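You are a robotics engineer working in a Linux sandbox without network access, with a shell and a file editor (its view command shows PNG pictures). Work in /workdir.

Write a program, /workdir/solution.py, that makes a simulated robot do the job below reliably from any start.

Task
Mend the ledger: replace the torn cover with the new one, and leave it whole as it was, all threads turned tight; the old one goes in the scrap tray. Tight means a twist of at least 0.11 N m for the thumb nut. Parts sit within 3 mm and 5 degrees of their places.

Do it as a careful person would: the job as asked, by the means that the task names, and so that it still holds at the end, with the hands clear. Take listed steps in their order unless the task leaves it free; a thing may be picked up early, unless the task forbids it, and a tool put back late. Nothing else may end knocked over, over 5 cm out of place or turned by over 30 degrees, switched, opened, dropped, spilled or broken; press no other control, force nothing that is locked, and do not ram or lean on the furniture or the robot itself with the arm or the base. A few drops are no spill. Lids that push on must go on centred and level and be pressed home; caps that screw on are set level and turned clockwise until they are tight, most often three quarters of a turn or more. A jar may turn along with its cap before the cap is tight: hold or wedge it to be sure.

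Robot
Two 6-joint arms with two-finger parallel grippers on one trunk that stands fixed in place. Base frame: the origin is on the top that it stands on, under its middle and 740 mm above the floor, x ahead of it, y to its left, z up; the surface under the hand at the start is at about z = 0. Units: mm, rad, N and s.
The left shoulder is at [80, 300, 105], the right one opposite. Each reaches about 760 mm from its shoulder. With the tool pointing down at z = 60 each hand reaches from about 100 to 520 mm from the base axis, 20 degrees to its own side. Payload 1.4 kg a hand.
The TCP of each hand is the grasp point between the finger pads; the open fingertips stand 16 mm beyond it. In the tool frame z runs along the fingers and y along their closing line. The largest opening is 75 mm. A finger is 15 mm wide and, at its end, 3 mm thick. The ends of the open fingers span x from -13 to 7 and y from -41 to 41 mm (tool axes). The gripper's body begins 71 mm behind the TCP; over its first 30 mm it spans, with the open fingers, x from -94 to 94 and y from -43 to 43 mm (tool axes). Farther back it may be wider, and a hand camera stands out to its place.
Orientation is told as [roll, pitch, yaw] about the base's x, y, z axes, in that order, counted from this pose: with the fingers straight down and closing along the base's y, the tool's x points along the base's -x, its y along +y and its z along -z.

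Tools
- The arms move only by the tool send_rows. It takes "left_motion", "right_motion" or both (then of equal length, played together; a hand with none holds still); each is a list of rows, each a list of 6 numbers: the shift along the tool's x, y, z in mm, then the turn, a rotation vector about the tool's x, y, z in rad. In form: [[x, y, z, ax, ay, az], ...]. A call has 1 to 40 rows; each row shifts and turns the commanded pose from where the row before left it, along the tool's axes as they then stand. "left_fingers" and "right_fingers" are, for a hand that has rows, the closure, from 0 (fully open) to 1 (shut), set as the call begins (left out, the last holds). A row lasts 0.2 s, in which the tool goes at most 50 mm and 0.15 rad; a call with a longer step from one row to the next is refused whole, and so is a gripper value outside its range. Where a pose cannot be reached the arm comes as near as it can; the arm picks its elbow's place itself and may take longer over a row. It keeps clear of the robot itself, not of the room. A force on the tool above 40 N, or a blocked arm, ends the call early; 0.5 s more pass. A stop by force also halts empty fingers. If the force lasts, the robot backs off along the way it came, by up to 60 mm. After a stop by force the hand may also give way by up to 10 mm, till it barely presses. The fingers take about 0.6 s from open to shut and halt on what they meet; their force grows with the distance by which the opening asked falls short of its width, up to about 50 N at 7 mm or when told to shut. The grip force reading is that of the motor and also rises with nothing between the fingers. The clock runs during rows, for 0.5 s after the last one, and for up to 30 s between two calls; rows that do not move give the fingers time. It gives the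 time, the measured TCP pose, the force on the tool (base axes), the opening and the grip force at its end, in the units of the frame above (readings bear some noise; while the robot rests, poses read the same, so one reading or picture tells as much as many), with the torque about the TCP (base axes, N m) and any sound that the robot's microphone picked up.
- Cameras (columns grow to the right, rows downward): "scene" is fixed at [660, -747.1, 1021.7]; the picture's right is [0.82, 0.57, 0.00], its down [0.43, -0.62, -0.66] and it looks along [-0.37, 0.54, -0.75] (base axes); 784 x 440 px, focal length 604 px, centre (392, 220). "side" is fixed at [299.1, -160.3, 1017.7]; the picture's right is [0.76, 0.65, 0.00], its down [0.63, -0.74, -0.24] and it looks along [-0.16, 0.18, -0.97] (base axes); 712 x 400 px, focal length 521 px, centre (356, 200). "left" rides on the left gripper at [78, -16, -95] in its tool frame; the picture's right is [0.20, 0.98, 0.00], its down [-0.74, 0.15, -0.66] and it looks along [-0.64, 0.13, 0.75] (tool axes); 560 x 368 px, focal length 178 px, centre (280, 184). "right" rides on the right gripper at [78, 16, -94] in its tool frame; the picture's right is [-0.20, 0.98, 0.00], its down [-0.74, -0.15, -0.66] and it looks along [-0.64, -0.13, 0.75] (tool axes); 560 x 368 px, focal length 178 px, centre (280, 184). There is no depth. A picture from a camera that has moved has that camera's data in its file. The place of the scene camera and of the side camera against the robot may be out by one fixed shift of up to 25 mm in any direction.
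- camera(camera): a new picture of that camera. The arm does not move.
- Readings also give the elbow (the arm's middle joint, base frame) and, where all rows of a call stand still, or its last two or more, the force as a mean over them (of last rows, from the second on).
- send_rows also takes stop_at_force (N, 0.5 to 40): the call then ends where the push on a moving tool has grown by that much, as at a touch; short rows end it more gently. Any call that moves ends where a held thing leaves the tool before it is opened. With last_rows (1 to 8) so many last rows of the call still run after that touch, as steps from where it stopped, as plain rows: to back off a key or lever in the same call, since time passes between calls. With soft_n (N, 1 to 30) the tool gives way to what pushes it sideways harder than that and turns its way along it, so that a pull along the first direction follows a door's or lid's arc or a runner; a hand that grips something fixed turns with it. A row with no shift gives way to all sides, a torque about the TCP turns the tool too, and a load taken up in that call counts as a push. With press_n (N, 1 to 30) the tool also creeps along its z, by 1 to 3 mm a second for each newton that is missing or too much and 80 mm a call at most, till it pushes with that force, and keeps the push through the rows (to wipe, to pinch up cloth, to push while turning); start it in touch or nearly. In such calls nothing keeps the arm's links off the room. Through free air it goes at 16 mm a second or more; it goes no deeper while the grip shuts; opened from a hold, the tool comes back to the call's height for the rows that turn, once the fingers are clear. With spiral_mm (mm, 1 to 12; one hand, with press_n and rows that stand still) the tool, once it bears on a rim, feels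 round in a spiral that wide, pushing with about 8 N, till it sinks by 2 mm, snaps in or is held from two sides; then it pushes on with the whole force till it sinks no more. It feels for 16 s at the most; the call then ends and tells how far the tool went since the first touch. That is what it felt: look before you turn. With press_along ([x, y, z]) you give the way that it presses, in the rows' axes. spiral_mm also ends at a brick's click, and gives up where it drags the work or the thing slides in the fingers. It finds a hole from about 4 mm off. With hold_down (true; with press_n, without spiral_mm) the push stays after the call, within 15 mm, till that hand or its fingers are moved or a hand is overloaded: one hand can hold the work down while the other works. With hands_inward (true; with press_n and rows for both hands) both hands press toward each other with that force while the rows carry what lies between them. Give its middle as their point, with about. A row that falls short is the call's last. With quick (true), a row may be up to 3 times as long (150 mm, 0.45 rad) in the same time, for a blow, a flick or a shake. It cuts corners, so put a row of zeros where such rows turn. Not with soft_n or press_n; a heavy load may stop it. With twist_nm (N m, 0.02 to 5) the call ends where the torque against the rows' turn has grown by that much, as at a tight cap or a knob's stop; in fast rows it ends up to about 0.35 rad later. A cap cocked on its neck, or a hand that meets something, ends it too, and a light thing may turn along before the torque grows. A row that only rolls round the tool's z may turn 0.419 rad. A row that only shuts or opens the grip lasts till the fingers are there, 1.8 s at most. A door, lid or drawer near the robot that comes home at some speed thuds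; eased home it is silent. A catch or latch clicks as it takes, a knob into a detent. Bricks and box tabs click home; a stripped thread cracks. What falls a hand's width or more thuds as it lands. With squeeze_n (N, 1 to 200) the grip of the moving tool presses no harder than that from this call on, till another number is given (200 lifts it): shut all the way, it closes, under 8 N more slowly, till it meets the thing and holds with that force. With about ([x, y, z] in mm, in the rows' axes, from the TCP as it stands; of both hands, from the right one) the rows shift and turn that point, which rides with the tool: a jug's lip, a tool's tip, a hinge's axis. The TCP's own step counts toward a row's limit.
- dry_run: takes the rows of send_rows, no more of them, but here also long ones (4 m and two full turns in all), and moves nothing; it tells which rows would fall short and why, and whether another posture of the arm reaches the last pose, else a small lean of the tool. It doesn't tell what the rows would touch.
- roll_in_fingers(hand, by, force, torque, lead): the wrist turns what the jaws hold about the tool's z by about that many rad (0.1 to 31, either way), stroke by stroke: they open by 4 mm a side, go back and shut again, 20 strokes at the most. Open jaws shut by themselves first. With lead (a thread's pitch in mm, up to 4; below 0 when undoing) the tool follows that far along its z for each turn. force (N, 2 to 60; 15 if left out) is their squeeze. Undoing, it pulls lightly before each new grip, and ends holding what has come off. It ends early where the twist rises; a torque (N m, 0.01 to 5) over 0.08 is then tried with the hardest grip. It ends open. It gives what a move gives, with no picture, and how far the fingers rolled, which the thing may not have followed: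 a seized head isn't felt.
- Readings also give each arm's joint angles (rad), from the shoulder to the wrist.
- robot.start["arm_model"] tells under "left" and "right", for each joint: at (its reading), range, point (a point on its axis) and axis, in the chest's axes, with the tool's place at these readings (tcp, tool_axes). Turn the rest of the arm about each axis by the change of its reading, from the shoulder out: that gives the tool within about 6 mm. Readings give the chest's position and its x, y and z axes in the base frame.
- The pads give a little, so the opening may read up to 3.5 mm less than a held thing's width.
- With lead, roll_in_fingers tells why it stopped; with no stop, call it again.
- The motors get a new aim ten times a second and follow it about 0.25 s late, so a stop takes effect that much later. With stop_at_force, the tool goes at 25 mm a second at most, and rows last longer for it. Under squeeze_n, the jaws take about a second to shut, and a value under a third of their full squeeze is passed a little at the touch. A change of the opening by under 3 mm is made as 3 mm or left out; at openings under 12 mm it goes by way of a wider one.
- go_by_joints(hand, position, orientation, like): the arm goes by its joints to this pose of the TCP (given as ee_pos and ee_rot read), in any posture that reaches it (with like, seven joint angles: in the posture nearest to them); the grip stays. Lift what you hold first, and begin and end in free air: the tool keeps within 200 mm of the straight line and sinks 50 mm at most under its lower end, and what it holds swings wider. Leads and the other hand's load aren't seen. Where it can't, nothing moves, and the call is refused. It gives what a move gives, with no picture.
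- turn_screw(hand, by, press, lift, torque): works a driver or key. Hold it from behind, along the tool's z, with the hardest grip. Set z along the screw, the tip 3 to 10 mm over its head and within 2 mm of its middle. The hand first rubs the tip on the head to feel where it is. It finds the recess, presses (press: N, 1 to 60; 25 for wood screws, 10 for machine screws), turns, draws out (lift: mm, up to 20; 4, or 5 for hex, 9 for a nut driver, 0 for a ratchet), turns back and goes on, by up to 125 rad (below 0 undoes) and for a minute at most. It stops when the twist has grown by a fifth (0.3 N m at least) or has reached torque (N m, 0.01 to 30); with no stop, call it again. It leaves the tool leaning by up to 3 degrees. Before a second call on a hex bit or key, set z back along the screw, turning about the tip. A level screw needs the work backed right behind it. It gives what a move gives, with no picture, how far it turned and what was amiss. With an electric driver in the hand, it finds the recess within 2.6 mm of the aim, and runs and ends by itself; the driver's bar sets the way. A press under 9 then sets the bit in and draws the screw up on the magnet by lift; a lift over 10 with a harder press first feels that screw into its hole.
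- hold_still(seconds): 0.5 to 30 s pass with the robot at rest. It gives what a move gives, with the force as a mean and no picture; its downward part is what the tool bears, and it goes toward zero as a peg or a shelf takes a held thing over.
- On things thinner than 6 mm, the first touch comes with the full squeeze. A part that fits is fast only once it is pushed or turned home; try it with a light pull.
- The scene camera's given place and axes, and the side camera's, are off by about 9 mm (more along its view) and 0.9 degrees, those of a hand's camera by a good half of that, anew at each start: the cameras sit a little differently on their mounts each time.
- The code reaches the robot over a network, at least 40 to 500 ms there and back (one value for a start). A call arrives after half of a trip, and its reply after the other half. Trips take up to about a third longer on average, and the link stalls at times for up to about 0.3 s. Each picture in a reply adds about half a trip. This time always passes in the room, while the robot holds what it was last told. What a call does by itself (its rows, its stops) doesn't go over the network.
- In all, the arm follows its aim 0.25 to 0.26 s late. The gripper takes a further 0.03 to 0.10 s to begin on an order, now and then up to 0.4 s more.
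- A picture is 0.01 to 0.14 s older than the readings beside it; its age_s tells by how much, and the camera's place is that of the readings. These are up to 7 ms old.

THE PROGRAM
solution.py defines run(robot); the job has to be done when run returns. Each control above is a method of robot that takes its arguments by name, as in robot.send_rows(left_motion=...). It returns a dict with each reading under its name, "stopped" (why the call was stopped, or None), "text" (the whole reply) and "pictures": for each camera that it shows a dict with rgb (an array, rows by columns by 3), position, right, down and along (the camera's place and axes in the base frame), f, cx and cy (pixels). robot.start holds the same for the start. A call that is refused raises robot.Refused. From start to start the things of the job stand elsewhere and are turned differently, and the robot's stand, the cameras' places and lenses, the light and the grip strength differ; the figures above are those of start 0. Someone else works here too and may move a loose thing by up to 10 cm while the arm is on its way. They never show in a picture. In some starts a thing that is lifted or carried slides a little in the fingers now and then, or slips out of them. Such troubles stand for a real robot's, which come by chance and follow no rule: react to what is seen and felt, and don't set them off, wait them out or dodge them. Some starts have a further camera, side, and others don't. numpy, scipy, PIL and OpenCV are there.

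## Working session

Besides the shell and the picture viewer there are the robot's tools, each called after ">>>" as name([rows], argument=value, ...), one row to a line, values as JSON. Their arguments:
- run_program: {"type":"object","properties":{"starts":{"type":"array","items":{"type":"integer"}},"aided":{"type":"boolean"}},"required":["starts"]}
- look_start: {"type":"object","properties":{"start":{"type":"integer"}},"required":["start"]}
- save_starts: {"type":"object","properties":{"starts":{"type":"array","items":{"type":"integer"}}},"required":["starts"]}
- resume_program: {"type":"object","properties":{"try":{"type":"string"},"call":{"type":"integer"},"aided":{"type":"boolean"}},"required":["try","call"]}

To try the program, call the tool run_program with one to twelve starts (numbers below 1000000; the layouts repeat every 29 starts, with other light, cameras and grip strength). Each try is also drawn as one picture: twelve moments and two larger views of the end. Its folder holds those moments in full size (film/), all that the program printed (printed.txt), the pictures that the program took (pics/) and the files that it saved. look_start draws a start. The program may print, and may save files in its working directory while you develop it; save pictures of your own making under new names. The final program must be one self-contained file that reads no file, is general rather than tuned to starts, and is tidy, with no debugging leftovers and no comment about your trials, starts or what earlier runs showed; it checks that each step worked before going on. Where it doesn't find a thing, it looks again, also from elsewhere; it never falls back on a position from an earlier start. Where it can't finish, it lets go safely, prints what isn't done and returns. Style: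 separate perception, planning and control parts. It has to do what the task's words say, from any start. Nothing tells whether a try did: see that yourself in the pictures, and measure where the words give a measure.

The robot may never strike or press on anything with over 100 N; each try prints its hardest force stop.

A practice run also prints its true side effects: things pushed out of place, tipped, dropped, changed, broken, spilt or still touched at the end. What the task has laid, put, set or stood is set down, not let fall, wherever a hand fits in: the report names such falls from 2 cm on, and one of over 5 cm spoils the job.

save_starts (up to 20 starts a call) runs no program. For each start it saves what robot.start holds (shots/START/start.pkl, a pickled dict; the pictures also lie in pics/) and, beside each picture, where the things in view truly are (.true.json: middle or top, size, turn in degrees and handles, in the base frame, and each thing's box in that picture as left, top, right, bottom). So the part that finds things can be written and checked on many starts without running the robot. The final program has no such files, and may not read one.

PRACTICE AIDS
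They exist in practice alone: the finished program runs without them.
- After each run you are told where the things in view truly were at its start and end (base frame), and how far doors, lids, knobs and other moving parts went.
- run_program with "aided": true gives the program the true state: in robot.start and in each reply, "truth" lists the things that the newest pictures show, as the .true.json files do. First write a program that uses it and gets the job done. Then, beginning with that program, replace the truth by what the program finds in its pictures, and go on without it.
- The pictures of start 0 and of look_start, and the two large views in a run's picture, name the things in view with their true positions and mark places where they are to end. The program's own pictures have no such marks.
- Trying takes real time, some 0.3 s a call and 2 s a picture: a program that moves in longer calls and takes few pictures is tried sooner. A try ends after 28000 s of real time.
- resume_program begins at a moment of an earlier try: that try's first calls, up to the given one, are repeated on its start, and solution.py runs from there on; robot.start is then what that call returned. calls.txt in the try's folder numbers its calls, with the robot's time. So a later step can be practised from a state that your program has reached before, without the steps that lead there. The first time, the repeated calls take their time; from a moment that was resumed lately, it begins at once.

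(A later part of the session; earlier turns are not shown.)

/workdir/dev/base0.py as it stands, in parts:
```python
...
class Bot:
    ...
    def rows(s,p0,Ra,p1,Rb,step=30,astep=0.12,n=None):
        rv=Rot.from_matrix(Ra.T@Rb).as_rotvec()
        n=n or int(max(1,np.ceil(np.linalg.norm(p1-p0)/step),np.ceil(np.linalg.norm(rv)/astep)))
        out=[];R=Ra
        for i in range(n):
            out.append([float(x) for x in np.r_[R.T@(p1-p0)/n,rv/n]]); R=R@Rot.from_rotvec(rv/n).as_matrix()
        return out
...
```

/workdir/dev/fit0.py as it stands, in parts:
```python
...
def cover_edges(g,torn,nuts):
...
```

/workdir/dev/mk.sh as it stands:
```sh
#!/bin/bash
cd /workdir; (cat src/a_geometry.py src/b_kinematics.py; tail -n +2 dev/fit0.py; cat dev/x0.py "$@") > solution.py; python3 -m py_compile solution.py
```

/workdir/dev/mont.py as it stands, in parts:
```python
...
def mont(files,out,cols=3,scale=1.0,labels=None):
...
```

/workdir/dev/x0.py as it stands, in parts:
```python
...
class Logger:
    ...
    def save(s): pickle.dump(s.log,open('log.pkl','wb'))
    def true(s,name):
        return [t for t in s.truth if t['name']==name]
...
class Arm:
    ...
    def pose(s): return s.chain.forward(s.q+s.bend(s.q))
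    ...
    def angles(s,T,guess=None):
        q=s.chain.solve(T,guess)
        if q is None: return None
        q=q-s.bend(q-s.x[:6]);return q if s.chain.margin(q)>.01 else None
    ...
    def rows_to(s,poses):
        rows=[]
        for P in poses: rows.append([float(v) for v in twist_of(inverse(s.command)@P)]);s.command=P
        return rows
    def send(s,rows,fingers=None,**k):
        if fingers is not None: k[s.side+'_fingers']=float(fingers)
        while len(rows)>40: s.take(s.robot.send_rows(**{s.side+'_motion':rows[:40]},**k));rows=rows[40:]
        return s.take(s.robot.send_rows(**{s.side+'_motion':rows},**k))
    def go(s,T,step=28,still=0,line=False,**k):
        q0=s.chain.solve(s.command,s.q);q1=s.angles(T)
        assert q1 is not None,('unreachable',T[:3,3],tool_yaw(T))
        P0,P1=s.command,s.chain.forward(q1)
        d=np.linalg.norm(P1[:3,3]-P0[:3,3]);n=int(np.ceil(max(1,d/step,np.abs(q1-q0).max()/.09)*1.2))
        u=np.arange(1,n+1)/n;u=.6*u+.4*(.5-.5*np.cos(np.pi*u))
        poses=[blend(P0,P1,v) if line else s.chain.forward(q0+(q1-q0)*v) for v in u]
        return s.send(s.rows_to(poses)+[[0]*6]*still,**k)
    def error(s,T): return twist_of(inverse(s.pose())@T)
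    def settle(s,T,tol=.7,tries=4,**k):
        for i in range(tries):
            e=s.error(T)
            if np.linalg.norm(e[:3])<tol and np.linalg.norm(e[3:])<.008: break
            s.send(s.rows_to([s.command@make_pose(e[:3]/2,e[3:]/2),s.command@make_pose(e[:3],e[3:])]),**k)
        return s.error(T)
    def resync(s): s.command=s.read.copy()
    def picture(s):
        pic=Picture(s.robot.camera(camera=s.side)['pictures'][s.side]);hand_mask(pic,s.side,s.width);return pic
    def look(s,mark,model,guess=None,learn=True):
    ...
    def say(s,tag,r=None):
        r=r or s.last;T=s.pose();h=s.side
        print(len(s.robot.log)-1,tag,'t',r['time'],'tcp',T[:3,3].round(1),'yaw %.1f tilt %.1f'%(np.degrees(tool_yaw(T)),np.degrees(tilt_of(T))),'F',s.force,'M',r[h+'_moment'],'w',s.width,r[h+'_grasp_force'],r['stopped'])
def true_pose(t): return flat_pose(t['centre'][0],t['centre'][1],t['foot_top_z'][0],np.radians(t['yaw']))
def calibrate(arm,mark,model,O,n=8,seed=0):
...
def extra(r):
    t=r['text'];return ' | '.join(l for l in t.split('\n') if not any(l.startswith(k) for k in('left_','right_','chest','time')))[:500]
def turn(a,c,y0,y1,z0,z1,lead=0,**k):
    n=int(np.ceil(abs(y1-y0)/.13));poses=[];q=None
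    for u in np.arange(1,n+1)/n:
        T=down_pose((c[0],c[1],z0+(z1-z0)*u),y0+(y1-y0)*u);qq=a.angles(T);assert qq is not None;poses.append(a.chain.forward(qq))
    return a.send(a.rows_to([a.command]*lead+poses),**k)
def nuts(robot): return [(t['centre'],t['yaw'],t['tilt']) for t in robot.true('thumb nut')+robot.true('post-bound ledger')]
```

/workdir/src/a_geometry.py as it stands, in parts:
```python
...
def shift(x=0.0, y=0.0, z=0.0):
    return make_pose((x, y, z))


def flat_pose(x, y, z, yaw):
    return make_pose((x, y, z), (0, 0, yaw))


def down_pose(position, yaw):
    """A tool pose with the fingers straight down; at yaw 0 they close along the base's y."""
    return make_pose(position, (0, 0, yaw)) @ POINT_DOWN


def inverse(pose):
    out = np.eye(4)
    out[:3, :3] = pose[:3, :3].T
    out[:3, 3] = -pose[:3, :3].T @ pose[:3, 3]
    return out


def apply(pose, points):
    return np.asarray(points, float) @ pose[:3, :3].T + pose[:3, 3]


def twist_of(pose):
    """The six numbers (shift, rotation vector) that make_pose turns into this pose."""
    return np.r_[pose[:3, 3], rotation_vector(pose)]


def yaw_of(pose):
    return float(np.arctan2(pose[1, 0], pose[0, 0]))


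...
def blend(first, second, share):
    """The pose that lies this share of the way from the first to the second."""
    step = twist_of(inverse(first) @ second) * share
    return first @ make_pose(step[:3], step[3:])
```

```bash
cd /workdir; sed -e 's/left joints allow.*//' runs/008_start4/printed.txt | cut -c1-150 | sed -n '9,74p'; cd runs/008_start4/pics; python3 - <<'E'
import cv2,glob,sys
sys.path.insert(0,'/workdir/dev');from mont import mont
f=sorted(glob.glob('*left.png'))[-17:]
f=[f[i] for i in(0,4,8,10,11,12,13,14,15,16)]
mont([cv2.imread(x)[120:220,220:340] for x in f],'/workdir/view/m.png',5,2.6,f)
E
```

```text
cal [-0.  -0.4 -0.2  1.8  1.6 -1.6] [ 2.2  1.2 -8.1] sd [0.8 1.5 1.8]
18 touch 60.0 t 30.2 tcp [262.   97.4  63.7] yaw -45.3 tilt 0.0 F [ 0.46 -0.44  0.71] M [-0.01, 0.01, 0.04] w 7.2 0.0 None
19 touch 58.5 t 31.5 tcp [262.1  96.2  61.3] yaw -45.4 tilt 0.0 F [-0.53  0.23  0.46] M [0.0, 0.04, -0.05] w 7.2 0.1 None
20 touch 57.0 t 32.9 tcp [262.2  96.2  60.4] yaw -45.4 tilt 0.0 F [ 0.28 -0.59  0.55] M [0.03, 0.03, 0.05] w 7.2 0.0 None
21 touch 55.5 t 34.3 tcp [262.3  96.3  58.4] yaw -45.4 tilt 0.0 F [-0.06 -0.01  0.79] M [0.04, -0.01, 0.0] w 7.2 0.0 None
22 touch 54.0 t 35.6 tcp [262.7  96.3  57.4] yaw -45.4 tilt 0.0 F [-0.3  -0.23 -0.07] M [0.01, 0.05, 0.01] w 7.2 0.0 None
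23 touch 52.5 t 37.0 tcp [262.3  95.9  56. ] yaw -45.4 tilt 0.0 F [0.73 0.25 0.48] M [0.03, -0.01, -0.01] w 7.2 0.0 None
24 touch 51.0 t 38.4 tcp [263.1  95.7  53.1] yaw -45.4 tilt 0.1 F [ 0.4  -0.31  0.34] M [0.08, 0.0, 0.0] w 7.2 0.1 None
25 touch 49.5 t 39.7 tcp [263.3  95.6  52.8] yaw -45.4 tilt 0.0 F [ 0.55 -0.94  1.83] M [0.03, 0.01, 0.0] w 7.2 0.0 None
26 touch 48.0 t 41.1 tcp [263.3  95.5  52.7] yaw -45.4 tilt 0.0 F [ 1.13 -1.33  3.63] M [0.07, 0.03, -0.01] w 7.2 0.0 None
27 touch 46.5 t 42.5 tcp [263.3  95.5  52.6] yaw -45.3 tilt 0.0 F [ 0.36 -1.13  4.66] M [0.08, 0.02, -0.01] w 7.2 0.0 None
 look 30 torn q 0.92 [292.   29.5  27.9] [ 0.45  0.48 96.4 ]
32 grip t 53.2 tcp [213.4  89.9  58.6] yaw -157.0 tilt 0.2 F [ 0.27 -0.64  1.22] M [0.04, 0.02, 0.02] w 22.8 26.5 None
33 turned t 59.4 tcp [214.8  91.5  58.5] yaw 48.8 tilt 0.9 F [-1.1  1.3 -0.2] M [-0.03, -0.17, -0.06] w 22.8 26.8 None
34 pull t 61.0 tcp [214.4  91.3  58.6] yaw 48.8 tilt 0.9 F [ 0.69 -0.6  -2.09] M [0.04, 0.03, -0.02] w 22.8 26.4 None
0 [([365.0, 99.0, 46.0], 96.0, 0), ([226.0, 83.0, 46.0], -65.0, 0), ([303.0, 22.0, 23.0], 96.0, 0)] 
38 grip t 71.2 tcp [214.   90.2  57.7] yaw -157.1 tilt 0.2 F [ 0.9  -0.6   0.47] M [0.02, 0.08, 0.02] w 23.1 26.1 None
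39 turned t 77.4 tcp [214.1  90.6  57.6] yaw 48.6 tilt 0.7 F [ 1.2 -0.8  0.7] M [-0.08, -0.15, -0.03] w 23.1 26.2 None
40 pull t 78.9 tcp [213.9  90.7  57.7] yaw 48.5 tilt 0.6 F [ 0.39 -0.53 -2.68] M [-0.02, -0.01, -0.05] w 23.1 26.0 None
1 [([365.0, 99.0, 46.0], 96.0, 0), ([226.0, 83.0, 47.0], 140.0, 0), ([303.0, 22.0, 23.0], 96.0, 0)] 
44 grip t 89.1 tcp [213.5  89.9  58.5] yaw -157.2 tilt 0.1 F [0.32 0.01 0.09] M [0.0, 0.06, 0.02] w 22.9 26.4 None
45 turned t 95.3 tcp [214.5  91.3  58.8] yaw 48.7 tilt 1.0 F [ 1.6 -1.   0.7] M [-0.05, -0.08, -0.05] w 22.9 26.0 None
46 pull t 96.9 tcp [214.7  91.6  58.8] yaw 48.7 tilt 1.0 F [ 0.01 -0.56 -2.92] M [-0.01, -0.1, 0.0] w 22.9 26.4 None
2 [([365.0, 99.0, 46.0], 96.0, 0), ([226.0, 83.0, 47.0], -16.0, 0), ([303.0, 22.0, 23.0], 96.0, 0)] 
50 grip t 107.2 tcp [214.4  89.9  59.1] yaw -156.8 tilt 0.2 F [ 0.23 -0.11  0.07] M [0.0, 0.0, -0.03] w 22.8 26.4 None
51 turned t 113.4 tcp [214.1  90.5  59. ] yaw 48.8 tilt 0.6 F [ 1.4 -1.7  0.7] M [0.08, 0.02, -0.01] w 22.8 26.5 None
52 pull t 114.9 tcp [213.9  90.6  59.1] yaw 48.8 tilt 0.7 F [ 1.01 -1.45 -2.94] M [0.07, -0.02, -0.01] w 22.8 25.6 None
3 [([365.0, 99.0, 46.0], 97.0, 0), ([226.0, 83.0, 48.0], -171.0, 0), ([303.0, 22.0, 23.0], 96.0, 0)] 
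56 grip t 125.1 tcp [213.9  89.6  59.1] yaw -157.1 tilt 0.0 F [ 0.52 -0.83  0.19] M [0.03, 0.06, -0.05] w 23.1 26.2 None
57 turned t 131.3 tcp [214.7  90.8  59.3] yaw 48.3 tilt 0.9 F [ 0.4 -0.3 -0.1] M [-0.05, -0.14, -0.05] w 23.1 25.8 None
58 pull t 132.9 tcp [214.7  90.9  59.3] yaw 48.3 tilt 0.9 F [-0.66 -0.13 -3.27] M [-0.05, -0.09, -0.06] w 23.1 25.7 None
4 [([365.0, 99.0, 46.0], 97.0, 0), ([226.0, 83.0, 49.0], 35.0, 0), ([303.0, 22.0, 23.0], 97.0, 0)] 
62 grip t 143.1 tcp [214.1  89.2  60. ] yaw -156.9 tilt 0.5 F [ 0.17 -0.4   0.43] M [0.11, 0.04, 0.03] w 23.1 25.8 None
63 turned t 149.3 tcp [214.6  90.5  60. ] yaw 48.7 tilt 0.6 F [-0.2  0.6 -0.3] M [0.07, -0.08, -0.06] w 22.9 31.5 None
64 pull t 150.8 tcp [214.1  90.5  60.1] yaw 48.9 tilt 0.6 F [-0.18 -0.18 -3.82] M [0.01, -0.02, 0.0] w 22.9 31.7 None
5 [([365.0, 99.0, 46.0], 97.0, 0), ([226.0, 82.0, 49.0], -121.0, 0), ([303.0, 22.0, 23.0], 97.0, 0)] 
68 grip t 161.3 tcp [213.3  88.7  60.8] yaw -156.8 tilt 0.1 F [ 0.07 -0.15  0.14] M [0.0, 0.01, -0.01] w 22.8 26.5 None
69 turned t 167.5 tcp [214.2  89.7  60.5] yaw 48.6 tilt 0.7 F [ 0.8 -0.4  1.5] M [0.07, -0.02, -0.07] w 22.8 26.5 None
70 pull t 169.1 tcp [214.2  89.8  60.6] yaw 48.8 tilt 0.7 F [ 0.5  -0.52 -2.16] M [0.05, 0.0, -0.04] w 22.8 26.4 None
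6 [([364.0, 98.0, 46.0], 97.0, 0), ([225.0, 82.0, 50.0], 85.0, 0), ([303.0, 21.0, 23.0], 97.0, 0)] 
74 grip t 179.3 tcp [214.   88.6  60.1] yaw -157.0 tilt 0.2 F [0.16 0.06 0.21] M [0.03, 0.03, 0.05] w 22.9 25.7 None
75 turned t 185.4 tcp [213.9  89.2  60.3] yaw 48.9 tilt 0.7 F [-0.9  0.6 -1.8] M [0.0, -0.12, -0.03] w 22.9 26.0 None
76 pull t 187.0 tcp [213.5  89.1  60.3] yaw 48.9 tilt 0.7 F [ 0.28 -0.51 -3.25] M [0.0, -0.04, -0.03] w 22.9 25.8 None
7 [([364.0, 98.0, 46.0], 97.0, 0), ([225.0, 82.0, 50.0], -69.0, 0), ([303.0, 21.0, 23.0], 97.0, 0)] 
80 grip t 197.3 tcp [213.5  88.1  60.7] yaw -157.2 tilt 0.3 F [ 0.62 -0.83  0.51] M [0.15, 0.13, 0.05] w 23.1 25.6 None
81 turned t 203.5 tcp [214.4  89.3  60.7] yaw 48.5 tilt 0.6 F [ 1.9 -0.7  1.9] M [0.08, -0.01, -0.04] w 23.1 25.5 None
82 pull t 205.1 tcp [214.   89.2  60.8] yaw 48.7 tilt 0.6 F [ 0.82 -0.95 -0.75] M [0.01, 0.02, -0.03] w 23.1 25.5 None
8 [([364.0, 98.0, 46.0], 97.0, 0), ([225.0, 81.0, 51.0], 136.0, 0), ([303.0, 21.0, 23.0], 97.0, 0)] 
86 grip t 215.7 tcp [214.3  88.1  62.3] yaw -157.0 tilt 0.2 F [ 0.13  0.35 -0.02] M [-0.03, 0.01, 0.05] w 22.8 26.2 None
87 turned t 222.0 tcp [213.4  88.1  61.8] yaw 48.4 tilt 0.5 F [ 2.4 -2.   1.8] M [0.11, 0.13, -0.04] w 22.8 26.0 None
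88 pull t 223.6 tcp [213.6  88.3  61.8] yaw 48.8 tilt 0.6 F [-0.32 -0.2  -1.11] M [0.02, 0.04, -0.03] w 22.8 25.5 None
9 [([364.0, 98.0, 46.0], 97.0, 0), ([225.0, 81.0, 51.0], -19.0, 0), ([303.0, 21.0, 23.0], 97.0, 0)] 
92 grip t 233.8 tcp [213.8  88.2  62.2] yaw -156.9 tilt 0.3 F [ 0.38 -0.39  0.24] M [0.05, 0.03, 0.03] w 22.9 26.1 None
93 turned t 239.9 tcp [213.6  88.4  62.1] yaw 48.6 tilt 0.3 F [ 2.6 -2.1  1.2] M [0.05, 0.01, -0.03] w 22.9 26.0 None
94 pull t 241.5 tcp [213.6  89.5  62.8] yaw 49.0 tilt 0.4 F [-0.14  0.09 -1.77] M [-0.02, -0.01, 0.01] w 22.9 25.7 None
10 [([364.0, 98.0, 46.0], 97.0, 0), ([225.0, 81.0, 53.0], -173.0, 1), ([303.0, 21.0, 23.0], 97.0, 0)] 
98 grip t 251.7 tcp [213.8  87.8  62.6] yaw -157.0 tilt 0.2 F [ 0.43 -0.25  0.23] M [-0.01, 0.01, -0.04] w 23.1 25.8 None
99 turned t 257.9 tcp [214.3  88.3  62.6] yaw 48.8 tilt 0.8 F [-0.6 -0.4  1.2] M [-0.03, 0.0, -0.02] w 23.1 26.3 None
100 pull t 259.5 tcp [213.3  87.8  64.4] yaw 48.9 tilt 0.7 F [ 0.11  0.23 -0.85] M [0.0, -0.02, 0.0] w 23.1 25.9 None
11 [([364.0, 98.0, 46.0], 97.0, 0), ([225.0, 81.0, 54.0], 32.0, 1), ([303.0, 21.0, 23.0], 97.0, 0)] 
104 grip t 269.9 tcp [213.6  87.1  63.1] yaw -156.8 tilt 0.1 F [ 0.21 -0.1   0.08] M [0.05, 0.01, 0.01] w 22.9 32.2 None
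105 turned t 276.1 tcp [214.5  88.6  62.9] yaw 48.9 tilt 0.5 F [ 1.3 -1.1  0.9] M [0.03, -0.04, -0.04] w 22.9 31.9 None
106 pull t 277.6 tcp [214.4  88.9  63.1] yaw 48.9 tilt 0.5 F [-0.02 -0.65 -0.89] M [0.06, -0.02, -0.03] w 22.9 31.9 None
12 [([364.0, 98.0, 46.0], 97.0, 0), ([225.0, 80.0, 52.0], -121.0, 1), ([303.0, 20.0, 23.0], 97.0, 0)] 
110 grip t 287.9 tcp [214.   87.7  63.9] yaw -157.0 tilt 0.1 F [ 0.25 -0.04  0.06] M [0.0, 0.03, -0.02] w 22.8 26.7 None
111 turned t 294.1 tcp [213.7  87.5  63.5] yaw 48.8 tilt 0.6 F [ 2.7 -1.7  0.7] M [0.03, 0.0, -0.04] w 22.8 26.1 None
```

View /workdir/view/m.png

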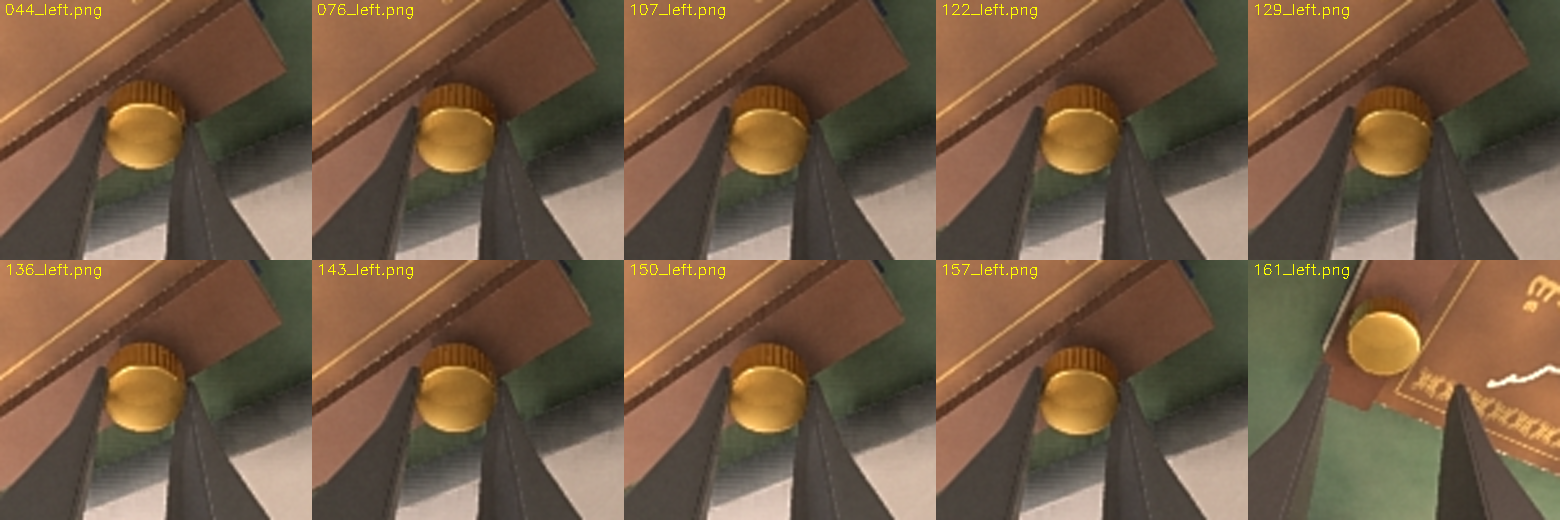

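```bash
cd /workdir; cat >> dev/x0.py <<'E'
def radial(a,c): return np.arctan2(*(np.array(c)-a.chain.foot)[1::-1])
def unscrew(a,m,y,z=56,test=False):
    robot=a.robot;c=apply(a.marks['torn'],(69,y,0));rad=radial(a,c);lo,hi=rad-1.8,rad+1.8
    a.go(down_pose((c[0],c[1],85),lo),still=2,fingers=.5);c=apply(a.look('torn',m),(69,y,0))
    a.go(down_pose((c[0],c[1],z),lo),line=True,step=6,still=1)
    for k in range(12):
        turn(a,c,lo,hi,z,z+.57,lead=5,fingers=1,squeeze_n=30);z+=.57
        if test and k==2:
            for dz in(3,6,9,12): a.go(down_pose((c[0],c[1],z+dz),hi),line=True,step=2,still=2);a.say('pull');a.picture();print(nuts(robot))
            a.go(down_pose((c[0],c[1],z),hi),line=True,step=2)
        if k<11:
            turn(a,c,hi,lo,z,z,lead=3,fingers=.5)
            if k%3==2: c=apply(a.look('torn',m,learn=False),(69,y,0))
    a.go(down_pose((c[0],c[1],z+25),hi),line=True,step=4);a.say('up');a.picture();print(nuts(robot))
def touch(a,depth,force=3,step=2):
    T=a.command;n=int(np.ceil(depth/step))
    r=a.send(a.rows_to([shift(z=-depth*(k+1)/n)@T for k in range(n)]),stop_at_force=force);a.say('touch');print(extra(r))
    if r['stopped']: a.resync()
    return r
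E
cat > dev/e6.py <<'E'
def run(robot):
    np.set_printoptions(suppress=True,precision=2,linewidth=200)
    robot=Logger(robot);a=Arm(robot,'left');m=cover_edges(G,True,True)
    try:
        O=true_pose(robot.true('torn cover')[0])
        calibrate(a,'torn',m,O)
        for y,spot in((70,(110,70)),(-70,(125,10))):
            unscrew(a,m,y,test=y>0)
            rad=radial(a,spot+(0,));a.go(down_pose(spot+(90,),rad));a.go(down_pose(spot+(30,),rad),line=True,step=12,still=1);a.picture()
            touch(a,25);a.send([[0]*6]*3);a.say('rest');a.send([[0]*6]*3,fingers=.45);T=shift(z=60)@a.pose();a.go(T,line=True,step=10,still=1);print(a.error(T));a.picture();print(nuts(robot))
            a.go(shift(z=25)@T)
        m2=cover_edges(G,True,False);O=a.marks['torn'];c=apply(O,(69,0,0));yaw=yaw_of(O)-np.pi/2
        a.go(down_pose((c[0],c[1],85),yaw),still=2,fingers=.45);O=a.look('torn2',m2,O);c=apply(O,(69.3,0,0));yaw=yaw_of(O)-np.pi/2
        T=down_pose((c[0],c[1],45),yaw);a.go(T,line=True,step=8,still=1);print(a.settle(T));a.picture()
        a.send([[0]*6]*6,fingers=1,squeeze_n=45);a.say('grip')
        for dz in(6,12,18,24,40): a.go(shift(z=dz)@T,line=True,step=2,still=2);a.say('lift')
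        a.look('held',m2,shift(z=40)@O,learn=False);print([(t['centre'],t['yaw'],t['tilt']) for t in robot.true('torn cover')+robot.true('post-bound ledger')])
        hold=inverse(T)@O
        t=robot.true('scrap tray')[0];Tr=flat_pose(t['centre'][0]-12,t['centre'][1]+5,4,np.radians(t['yaw']))
        a.go(shift(z=62)@Tr@inverse(hold),step=15,still=2);a.picture();robot.camera(camera='side')
        a.go(shift(z=12)@Tr@inverse(hold),line=True,step=8,still=2);a.picture();touch(a,20);a.send([[0]*6]*3,fingers=.5);a.go(shift(z=70)@a.pose(),line=True,step=10);a.picture()
        print([(t['centre'],t['yaw'],t['tilt']) for t in robot.true('torn cover')+robot.true('scrap tray')])
        for x,y,z,dy in((69,0,100,0),(69,0,70,0),(90,0,66,0),(69,70,75,0),(69,70,75,-1.57),(69,-70,75,-1.57),(0,0,130,-1),(20,0,130,-2.5)):
            c=apply(O,(x,y,0));T=down_pose((c[0],c[1],z),yaw+dy)
            if a.angles(T) is not None: a.go(T,still=2,fingers=.3);a.picture()
        robot.camera(camera='scene');robot.camera(camera='side')
    finally: robot.save()
E
dev/mk.sh dev/e6.py
```

```text
(no output)
```

>>> run_program(starts=[4], aided=true)

```text
start 4: the program crashed; ended at 426 s after 106 calls; force stops 0; side effects: none; picture: runs/009_start4/film.png
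truly, at the start (base frame, mm): post-bound ledger middle [303.0, 22.0, 23.0], turned 96.0 degrees; new cover middle [288.0, -268.0, 6.0], turned -21.0 degrees; thumb nut middle [365.0, 99.0, 46.0], turned 96.0 degrees; thumb nut middle [226.0, 83.0, 46.0], turned 96.0 degrees; torn cover middle [303.0, 22.0, 33.0], turned 96.0 degrees; scrap top [255.0, 245.0, 4.0], turned 90.0 degrees; scrap tray middle [255.0, 245.0, 14.0], turned 90.0 degrees; pocket volume middle [255.0, -484.0, 62.0], turned 90.0 degrees; pocket volume middle [255.0, -538.0, 62.0], turned 90.0 degrees; sorting stand middle [255.0, -565.0, 19.0], turned 90.0 degrees; pocket volume middle [255.0, -592.0, 62.0], turned -90.0 degrees; pocket volume middle [255.0, -646.0, 62.0], turned 90.0 degrees
truly, at the end (base frame, mm): post-bound ledger middle [301.0, 26.0, 23.0], turned 97.0 degrees; new cover middle [288.0, -268.0, 6.0], turned -21.0 degrees; thumb nut middle [135.0, 3.0, 7.0], turned -140.0 degrees; thumb nut middle [120.0, 64.0, 7.0], turned -92.0 degrees; torn cover middle [301.0, 26.0, 33.0], turned 97.0 degrees; scrap top [255.0, 245.0, 4.0], turned 90.0 degrees; pocket volume middle [255.0, -484.0, 62.0], turned 90.0 degrees; scrap tray middle [255.0, 245.0, 14.0], turned 90.0 degrees; pocket volume middle [255.0, -538.0, 62.0], turned 90.0 degrees; sorting stand middle [255.0, -565.0, 19.0], turned 90.0 degrees; pocket volume middle [255.0, -592.0, 62.0], turned -90.0 degrees; pocket volume middle [255.0, -646.0, 62.0], turned 90.0 degrees
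.  ]
[([366.0, 100.0, 46.0], 96.0, 0), ([120.0, 64.0, 7.0], -92.0, 0), ([303.0, 24.0, 23.0], 96.0, 0)]
 look 67 torn q 0.99 [290.   33.2  26.7] [-0.43  0.2  96.02]
 look 75 torn q 0.89 [288.7  32.1  27.6] [-0.03 -0.28 96.24]
 look 82 torn q 0.75 [288.9  33.   28.3] [-0.62 -1.04 96.6 ]
 look 89 torn q 0.77 [288.4  33.3  28.5] [ 0.05 -1.55 97.15]
95 up t 409.7 tcp [346.5 112.2  84.4] yaw 69.0 tilt 0.8 F [-0.1  0.9 -1.2] M [-0.05, -0.01, -0.02] w 22.9 31.7 None
[([361.0, 105.0, 76.0], 7.0, 2), ([120.0, 64.0, 7.0], -92.0, 0), ([301.0, 26.0, 23.0], 97.0, 0)]
100 touch t 419.7 tcp [124.4  13.3  20.1] yaw -77.6 tilt 0.2 F [ 0.1  0.7 -1. ] M [-0.03, 0.05, 0.05] w 22.9 31.8 stopped in row 10 (left hand): the force on the tool changed by as much as was asked; the commanded pose now lies on the row's line, as far along as the tool got
left joints allow a turn about the tool's z of: [1.222, -2.094] | stopped in row 10 (left hand): the force on the tool changed by as much as was asked; the commanded pose now lies on the row's line, as far along as the tool got
101 rest t 420.9 tcp [124.3  13.3  20.1] yaw -77.6 tilt 0.2 F [-0.41 -0.1  -0.43] M [0.03, 0.0, 0.03] w 22.9 31.7 None
[-2.98 -0.16 -4.66 -0.   -0.01  0.  ]
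[([135.0, 3.0, 7.0], -140.0, 0), ([120.0, 64.0, 7.0], -92.0, 0), ([301.0, 26.0, 23.0], 97.0, 0)]
Traceback (most recent call last):
  File "solution.py", line 408, in run
    a.go(down_pose((c[0],c[1],85),yaw),still=2,fingers=.45);O=a.look('torn2',m2,O);c=apply(O,(69.3,0,0));yaw=yaw_of(O)-np.pi/2
    ~~~~^^^^^^^^^^^^^^^^^^^^^^^^^^^^^^^^^^^^^^^^^^^^^^^^^^^
  File "solution.py", line 334, in go
    return s.send(s.rows_to(poses)+[[0]*6]*still,**k)
           ~~~~~~^^^^^^^^^^^^^^^^^^^^^^^^^^^^^^^^^^^^
  File "solution.py", line 326, in send
    return s.take(s.robot.send_rows(**{s.side+'_motion':rows},**k))
                  ~~~~~~~~~~~~~~~~~^^^^^^^^^^^^^^^^^^^^^^^^^^^^^^^
  File "solution.py", line 283, in f
    r=getattr(s.r,name)(**k);s.log.append((name,k,r));s.truth=r.get('truth',s.truth);return r
Refused: row 5 steps farther than a row can; nothing moved
```

```bash
cd /workdir; sed -e 's/left joints allow[^|]*//' runs/009_start4/printed.txt | cut -c1-170 | sed -n '9,32p'; cd runs/009_start4/pics; python3 - <<'E'
import cv2,glob,sys
sys.path.insert(0,'/workdir/dev');from mont import mont
f=sorted(glob.glob('*left.png'));print(len(f))
f=[f[i] for i in(10,13,17,18,19,24)]
mont([cv2.imread(x)[40:280,100:460] for x in f],'/workdir/view/m.png',3,1.45,f)
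E
```

```text
cal [-0.  -0.4 -0.2  1.8  1.6 -1.7] [ 1.9  1.2 -7.8] sd [0.8 1.5 1.8]
 look 18 torn q 0.98 [291.5  28.8  27.9] [ 0.1   0.25 96.39]
25 pull t 70.0 tcp [214.2  90.9  57.3] yaw 48.7 tilt 0.5 F [-0.46 -0.75 -3.39] M [0.08, 0.04, -0.04] w 22.9 25.5 None
[([365.0, 99.0, 46.0], 96.0, 0), ([226.0, 83.0, 47.0], -14.0, 0), ([303.0, 22.0, 23.0], 96.0, 0)]
27 pull t 71.5 tcp [214.1  91.2  57.5] yaw 48.7 tilt 0.6 F [-0.37 -0.11 -5.45] M [-0.09, -0.06, -0.02] w 22.9 25.5 None
[([365.0, 99.0, 46.0], 96.0, 0), ([226.0, 83.0, 47.0], -14.0, 0), ([303.0, 22.0, 23.0], 96.0, 0)]
29 pull t 72.9 tcp [214.1  91.9  57.8] yaw 48.7 tilt 0.9 F [-0.12 -0.37 -6.85] M [-0.08, -0.01, -0.03] w 22.9 25.8 None
[([365.0, 99.0, 46.0], 96.0, 0), ([226.0, 84.0, 47.0], -14.0, 0), ([303.0, 23.0, 23.0], 96.0, 0)]
31 pull t 74.4 tcp [214.9  92.6  59.4] yaw 49.0 tilt 1.2 F [-0.03  0.15 -7.49] M [0.0, 0.03, -0.03] w 22.9 25.3 None
[([366.0, 99.0, 47.0], 96.0, 1), ([227.0, 85.0, 49.0], -14.0, 1), ([304.0, 23.0, 24.0], 96.0, 1)]
 look 35 torn q 0.97 [291.9  30.9  28.6] [ 0.15 -0.1  96.05]
 look 42 torn q 0.99 [292.   31.8  29.1] [ 0.25 -0.63 96.32]
 look 49 torn q 0.98 [291.6  32.5  29.8] [ 0.23 -0.91 96.47]
55 up t 212.7 tcp [213.1  94.3  84.3] yaw 49.0 tilt 0.6 F [-0.1  0.8 -0.7] M [-0.02, -0.03, 0.0] w 23.1 26.0 None
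[([366.0, 100.0, 46.0], 96.0, 0), ([225.0, 87.0, 74.0], 35.0, 1), ([303.0, 24.0, 23.0], 96.0, 0)]
60 touch t 222.3 tcp [109.3  69.7  19.2] yaw -77.6 tilt 0.1 F [0.3 0.4 0.5] M [0.02, 0.01, 0.02] w 23.1 26.2 stopped in row 9 (left hand): the force on the tool changed b
| stopped in row 9 (left hand): the force on the tool changed by as much as was asked; the commanded pose now lies on the row's line, as far along as the tool got
61 rest t 223.4 tcp [109.4  69.8  19.2] yaw -77.6 tilt 0.1 F [ 0.42 -1.08  0.35] M [0.02, 0.0, -0.01] w 23.1 25.5 None
[-0.63 -1.23 -2.48 -0.   -0.01 -0.  ]
[([366.0, 100.0, 46.0], 96.0, 0), ([120.0, 64.0, 7.0], -92.0, 0), ([303.0, 24.0, 23.0], 96.0, 0)]
 look 67 torn q 0.99 [290.   33.2  26.7] [-0.43  0.2  96.02]
 look 75 torn q 0.89 [288.7  32.1  27.6] [-0.03 -0.28 96.24]
 look 82 torn q 0.75 [288.9  33.   28.3] [-0.62 -1.04 96.6 ]
 look 89 torn q 0.77 [288.4  33.3  28.5] [ 0.05 -1.55 97.15]
27
```

View /workdir/view/m.png

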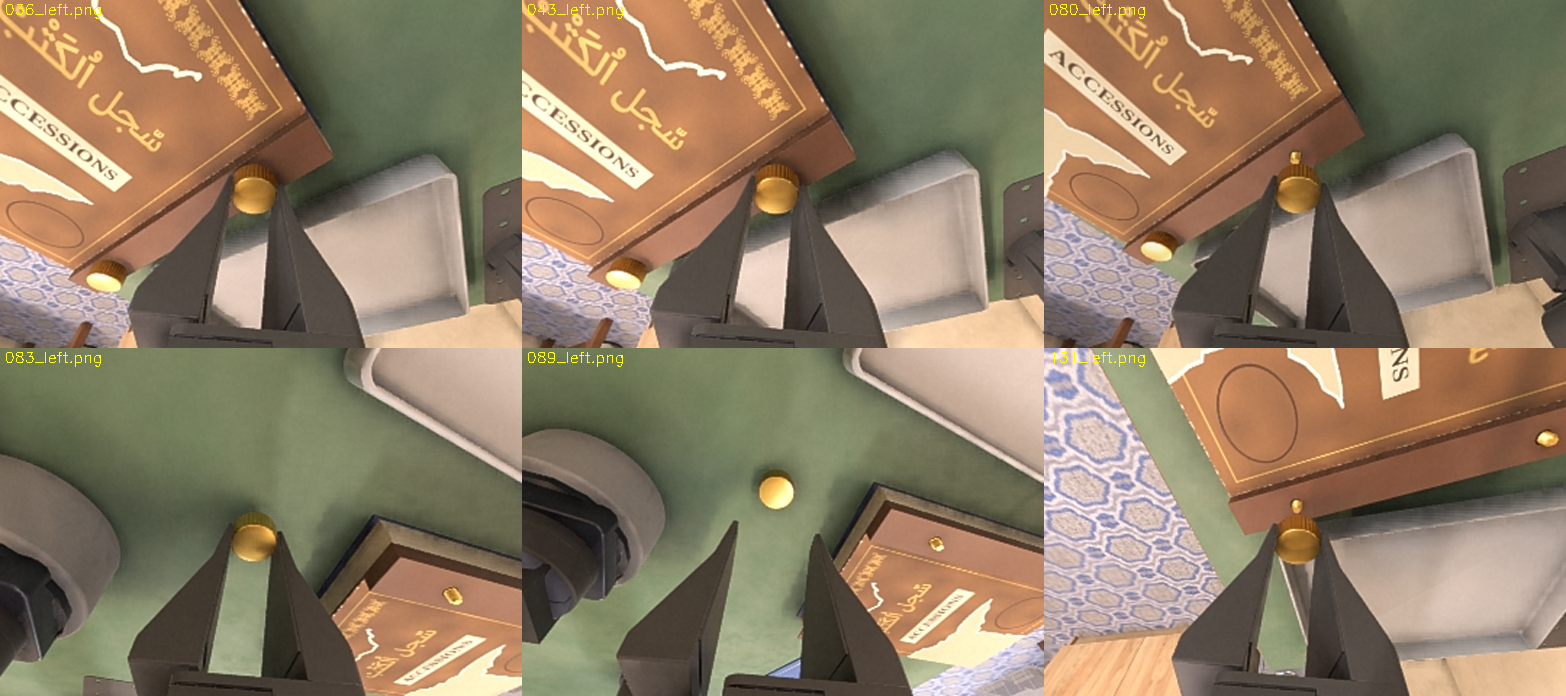

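```bash
cd /workdir; python3 - <<'E'
s=open('dev/x0.py').read()
s=s.replace("""        for P in poses: rows.append([float(v) for v in twist_of(inverse(s.command)@P)]);s.command=P
""","""        for P in poses:
            e=twist_of(inverse(s.command)@P);n=int(max(np.linalg.norm(e[:3])/45,np.linalg.norm(e[3:])/.145))+1;A=s.command
            for k in range(n): B=blend(A,P,(k+1)/n);rows.append([float(v) for v in twist_of(inverse(s.command)@B)]);s.command=B
""")
s=s.replace("""    T=a.command;n=int(np.ceil(depth/step))
""","""    T=a.command;n=int(np.ceil(depth/step))
""").replace("if r['stopped']: a.resync()","if r['stopped']: a.command=shift(z=a.read[2,3]-T[2,3])@T")
s=s.replace("""    t=r['text'];return ' | '.join(l for l in t.split('\\n') if not any(l.startswith(k) for k in('left_','right_','chest','time')))[:500]""","""    t=r['text'];return ' | '.join(l for l in t.split('\\n') if not any(l.startswith(k) for k in('left','right','chest','time')))[:300]""")
open('dev/x0.py','w').write(s)
E
sed -i 's/test=y>0/test=False/' dev/e6.py; dev/mk.sh dev/e6.py
```

```text
(no output)
```

>>> run_program(starts=[4], aided=true)

```text
start 4: the program ran to its end; ended at 479 s after 137 calls; force stops 0; side effects: none; picture: runs/010_start4/film.png
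truly, at the start (base frame, mm): post-bound ledger middle [303.0, 22.0, 23.0], turned 96.0 degrees; new cover middle [288.0, -268.0, 6.0], turned -21.0 degrees; thumb nut middle [365.0, 99.0, 46.0], turned 96.0 degrees; thumb nut middle [226.0, 83.0, 46.0], turned 96.0 degrees; torn cover middle [303.0, 22.0, 33.0], turned 96.0 degrees; scrap top [255.0, 245.0, 4.0], turned 90.0 degrees; scrap tray middle [255.0, 245.0, 14.0], turned 90.0 degrees; pocket volume middle [255.0, -484.0, 62.0], turned 90.0 degrees; pocket volume middle [255.0, -538.0, 62.0], turned 90.0 degrees; sorting stand middle [255.0, -565.0, 19.0], turned 90.0 degrees; pocket volume middle [255.0, -592.0, 62.0], turned -90.0 degrees; pocket volume middle [255.0, -646.0, 62.0], turned 90.0 degrees
truly, at the end (base frame, mm): post-bound ledger middle [303.0, 22.0, 23.0], turned 96.0 degrees; new cover middle [288.0, -268.0, 6.0], turned -21.0 degrees; thumb nut middle [134.0, 1.0, 7.0], turned -129.0 degrees; thumb nut middle [123.0, 63.0, 7.0], turned -94.0 degrees; torn cover middle [253.0, 243.0, 10.0], turned 90.0 degrees; scrap top [255.0, 245.0, 4.0], turned 90.0 degrees; pocket volume middle [255.0, -484.0, 62.0], turned 90.0 degrees; scrap tray middle [255.0, 245.0, 14.0], turned 90.0 degrees; pocket volume middle [255.0, -538.0, 62.0], turned 90.0 degrees; sorting stand middle [255.0, -565.0, 19.0], turned 90.0 degrees; pocket volume middle [255.0, -592.0, 62.0], turned -90.0 degrees; pocket volume middle [255.0, -646.0, 62.0], turned 90.0 degrees
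  29.   27.6] [ 0.17 -0.23 96.27]
 look 73 torn q 0.85 [290.6  29.1  27.8] [ 0.05 -0.83 96.64]
 look 80 torn q 0.76 [291.1  29.7  28.9] [-1.77 -1.85 96.63]
86 up t 403.3 tcp [349.8 107.1  82.5] yaw 69.7 tilt 1.0 F [ 0.3  0.2 -1.3] M [0.03, -0.03, 0.01] w 22.9 31.8 None
[([363.0, 98.0, 74.0], 18.0, 1), ([123.0, 63.0, 7.0], -94.0, 0), ([303.0, 22.0, 23.0], 96.0, 0)]
91 touch t 412.9 tcp [123.6   6.7  19.1] yaw -77.1 tilt 0.0 F [-0.1 -0.2 -0.6] M [-0.05, -0.01, 0.02] w 22.9 30.5 stopped in row 8 (left hand): the force on the tool changed by as much as was asked; the commanded pose now lies on the row's line, as far along as the tool got
stopped in row 8 (left hand): the force on the tool changed by as much as was asked; the commanded pose now lies on the row's line, as far along as the tool got
92 rest t 414.1 tcp [123.2   6.7  19.1] yaw -77.1 tilt 0.0 F [ 0.54 -0.61 -0.04] M [0.01, 0.0, -0.01] w 22.9 31.5 None
[ 1.8   2.24 -2.44 -0.   -0.   -0.  ]
[([134.0, 1.0, 7.0], -129.0, 0), ([123.0, 63.0, 7.0], -94.0, 0), ([303.0, 22.0, 23.0], 96.0, 0)]
 look 98 torn2 q 0.82 [292.6  29.9  26. ] [ 0.28 -0.29 96.87]
[ 0.3   0.01  0.5  -0.    0.   -0.01]
104 grip t 430.6 tcp [286.1  98.6  44.5] yaw 6.5 tilt 0.1 F [ 0.12 -0.6   0.17] M [0.09, 0.03, -0.01] w 25.5 41.3 None
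105 lift t 432.6 tcp [283.9  98.2  46. ] yaw 6.8 tilt 0.6 F [ 0.9   0.15 -0.86] M [-0.01, 0.01, -0.02] w 25.5 41.6 None
106 lift t 434.4 tcp [283.8  98.   51.2] yaw 6.8 tilt 0.7 F [ 0.49  0.51 -2.29] M [0.0, -0.04, 0.02] w 25.5 41.3 None
107 lift t 436.1 tcp [283.8  98.1  57.3] yaw 6.8 tilt 0.9 F [ 0.44  0.16 -2.03] M [0.0, -0.06, -0.02] w 25.5 41.5 None
108 lift t 437.9 tcp [283.3  97.9  64. ] yaw 6.8 tilt 1.0 F [-0.1   0.3  -2.14] M [0.03, -0.02, 0.0] w 25.5 42.2 None
109 lift t 440.9 tcp [282.5  98.3  81. ] yaw 6.9 tilt 1.2 F [-0.7   1.1  -2.26] M [0.05, -0.02, 0.01] w 25.5 41.4 None
 look 110 held q 0.86 [289.1  28.9  61.8] [ 2.24 -0.32 97.18]
[([301.0, 22.0, 68.0], 97.0, 1), ([303.0, 22.0, 23.0], 96.0, 0)]
116 touch t 451.2 tcp [240.7 317.6  21.9] yaw 0.3 tilt 0.3 F [ 0.8 -0.6  0.5] M [0.04, 0.03, -0.05] w 25.5 41.3 stopped in row 10 (left hand): the force on the tool changed by as much as was asked; the commanded pose now lies on the row's line, as far along as the tool got
stopped in row 10 (left hand): the force on the tool changed by as much as was asked; the commanded pose now lies on the row's line, as far along as the tool got
[([253.0, 243.0, 10.0], 90.0, 0), ([255.0, 245.0, 14.0], 90.0, 0)]
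```

```bash
cd /workdir; cd runs/010_start4/pics; python3 - <<'E'
import cv2,glob,sys
sys.path.insert(0,'/workdir/dev');from mont import mont
f=sorted(glob.glob('*left.png'));print(len(f))
f=f[-13:]
f=[f[i] for i in(0,1,3,5,6,7,8,9,12)]
mont([cv2.imread(x) for x in f],'/workdir/view/m.png',3,1.0,f)
E
```

```text
37
```

View /workdir/view/m.png

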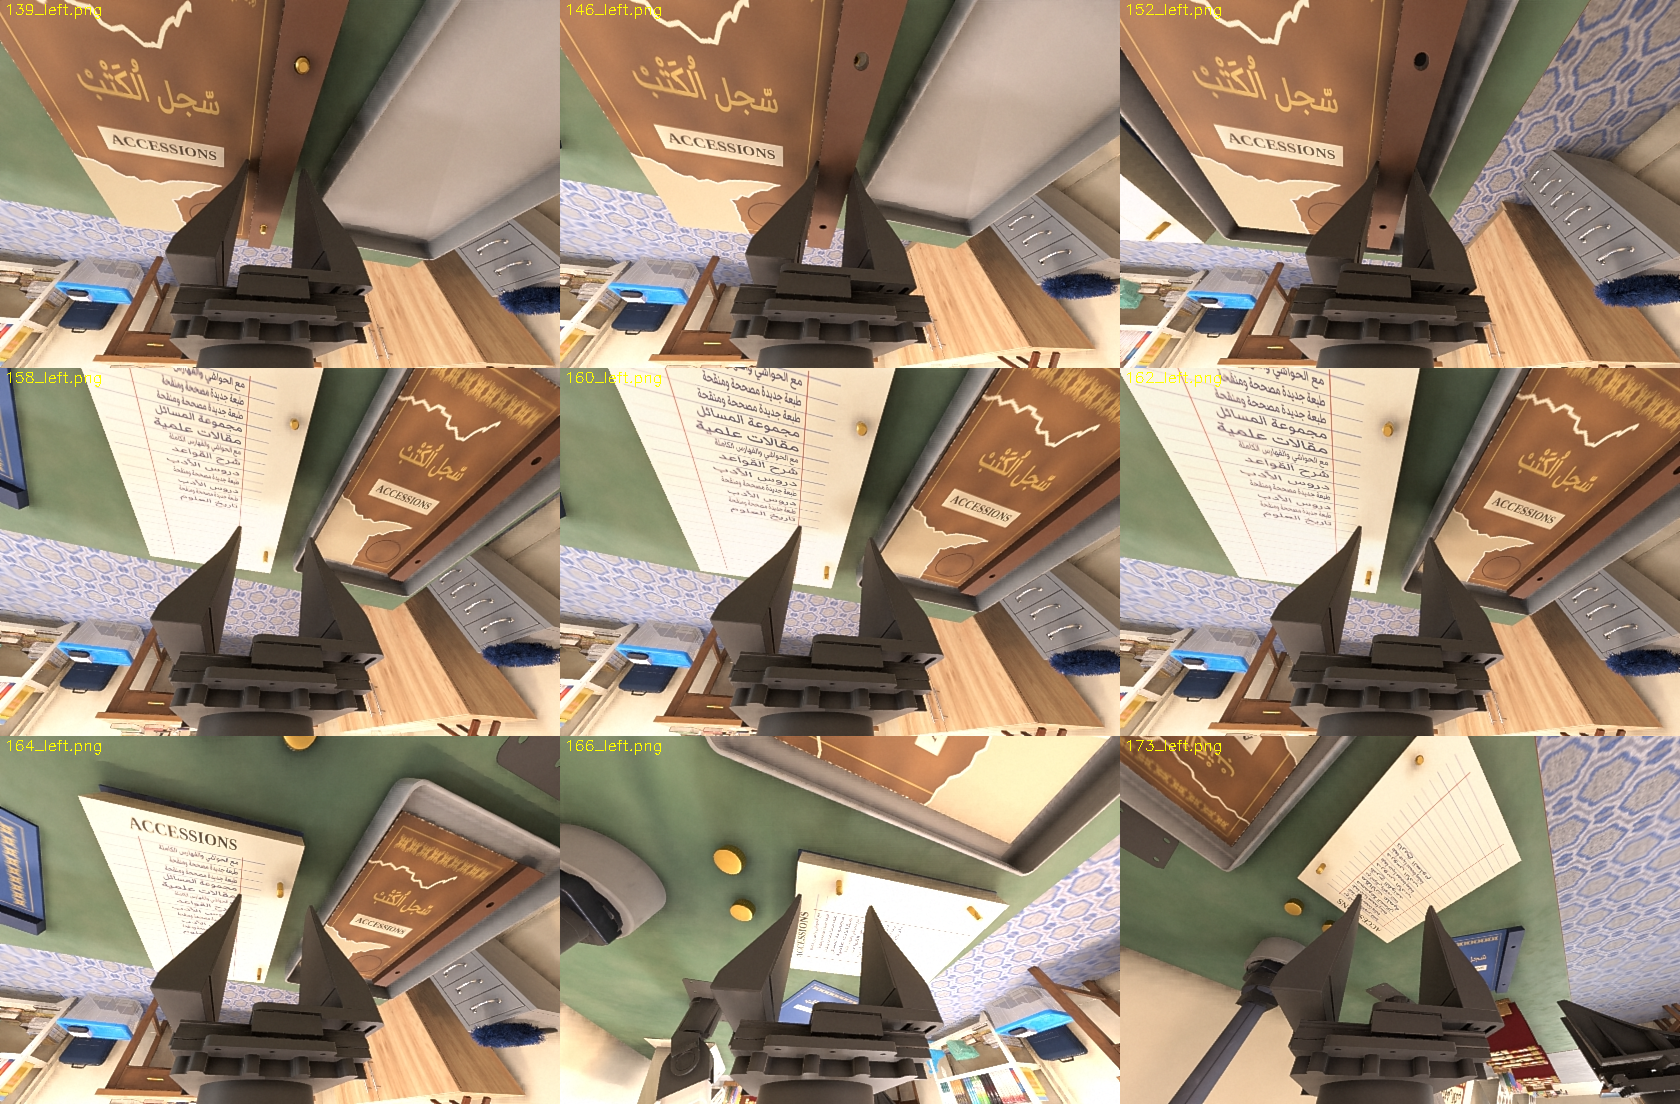

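```bash
cd /workdir; cd runs/010_start4/pics; python3 - <<'E'
import cv2,glob,sys
sys.path.insert(0,'/workdir/dev');from mont import mont
L=[('139',302,66),('146',301,61),('152',301,61),('160',301,61),('162',267,61),('164',280,153),('166',278,151),('160',267,205)]
mont([cv2.imread(n+'_left.png')[y-16:y+16,x-16:x+16] for n,x,y in L],'/workdir/view/m.png',4,11,[l[0] for l in L])
E
```

```text
(no output)
```

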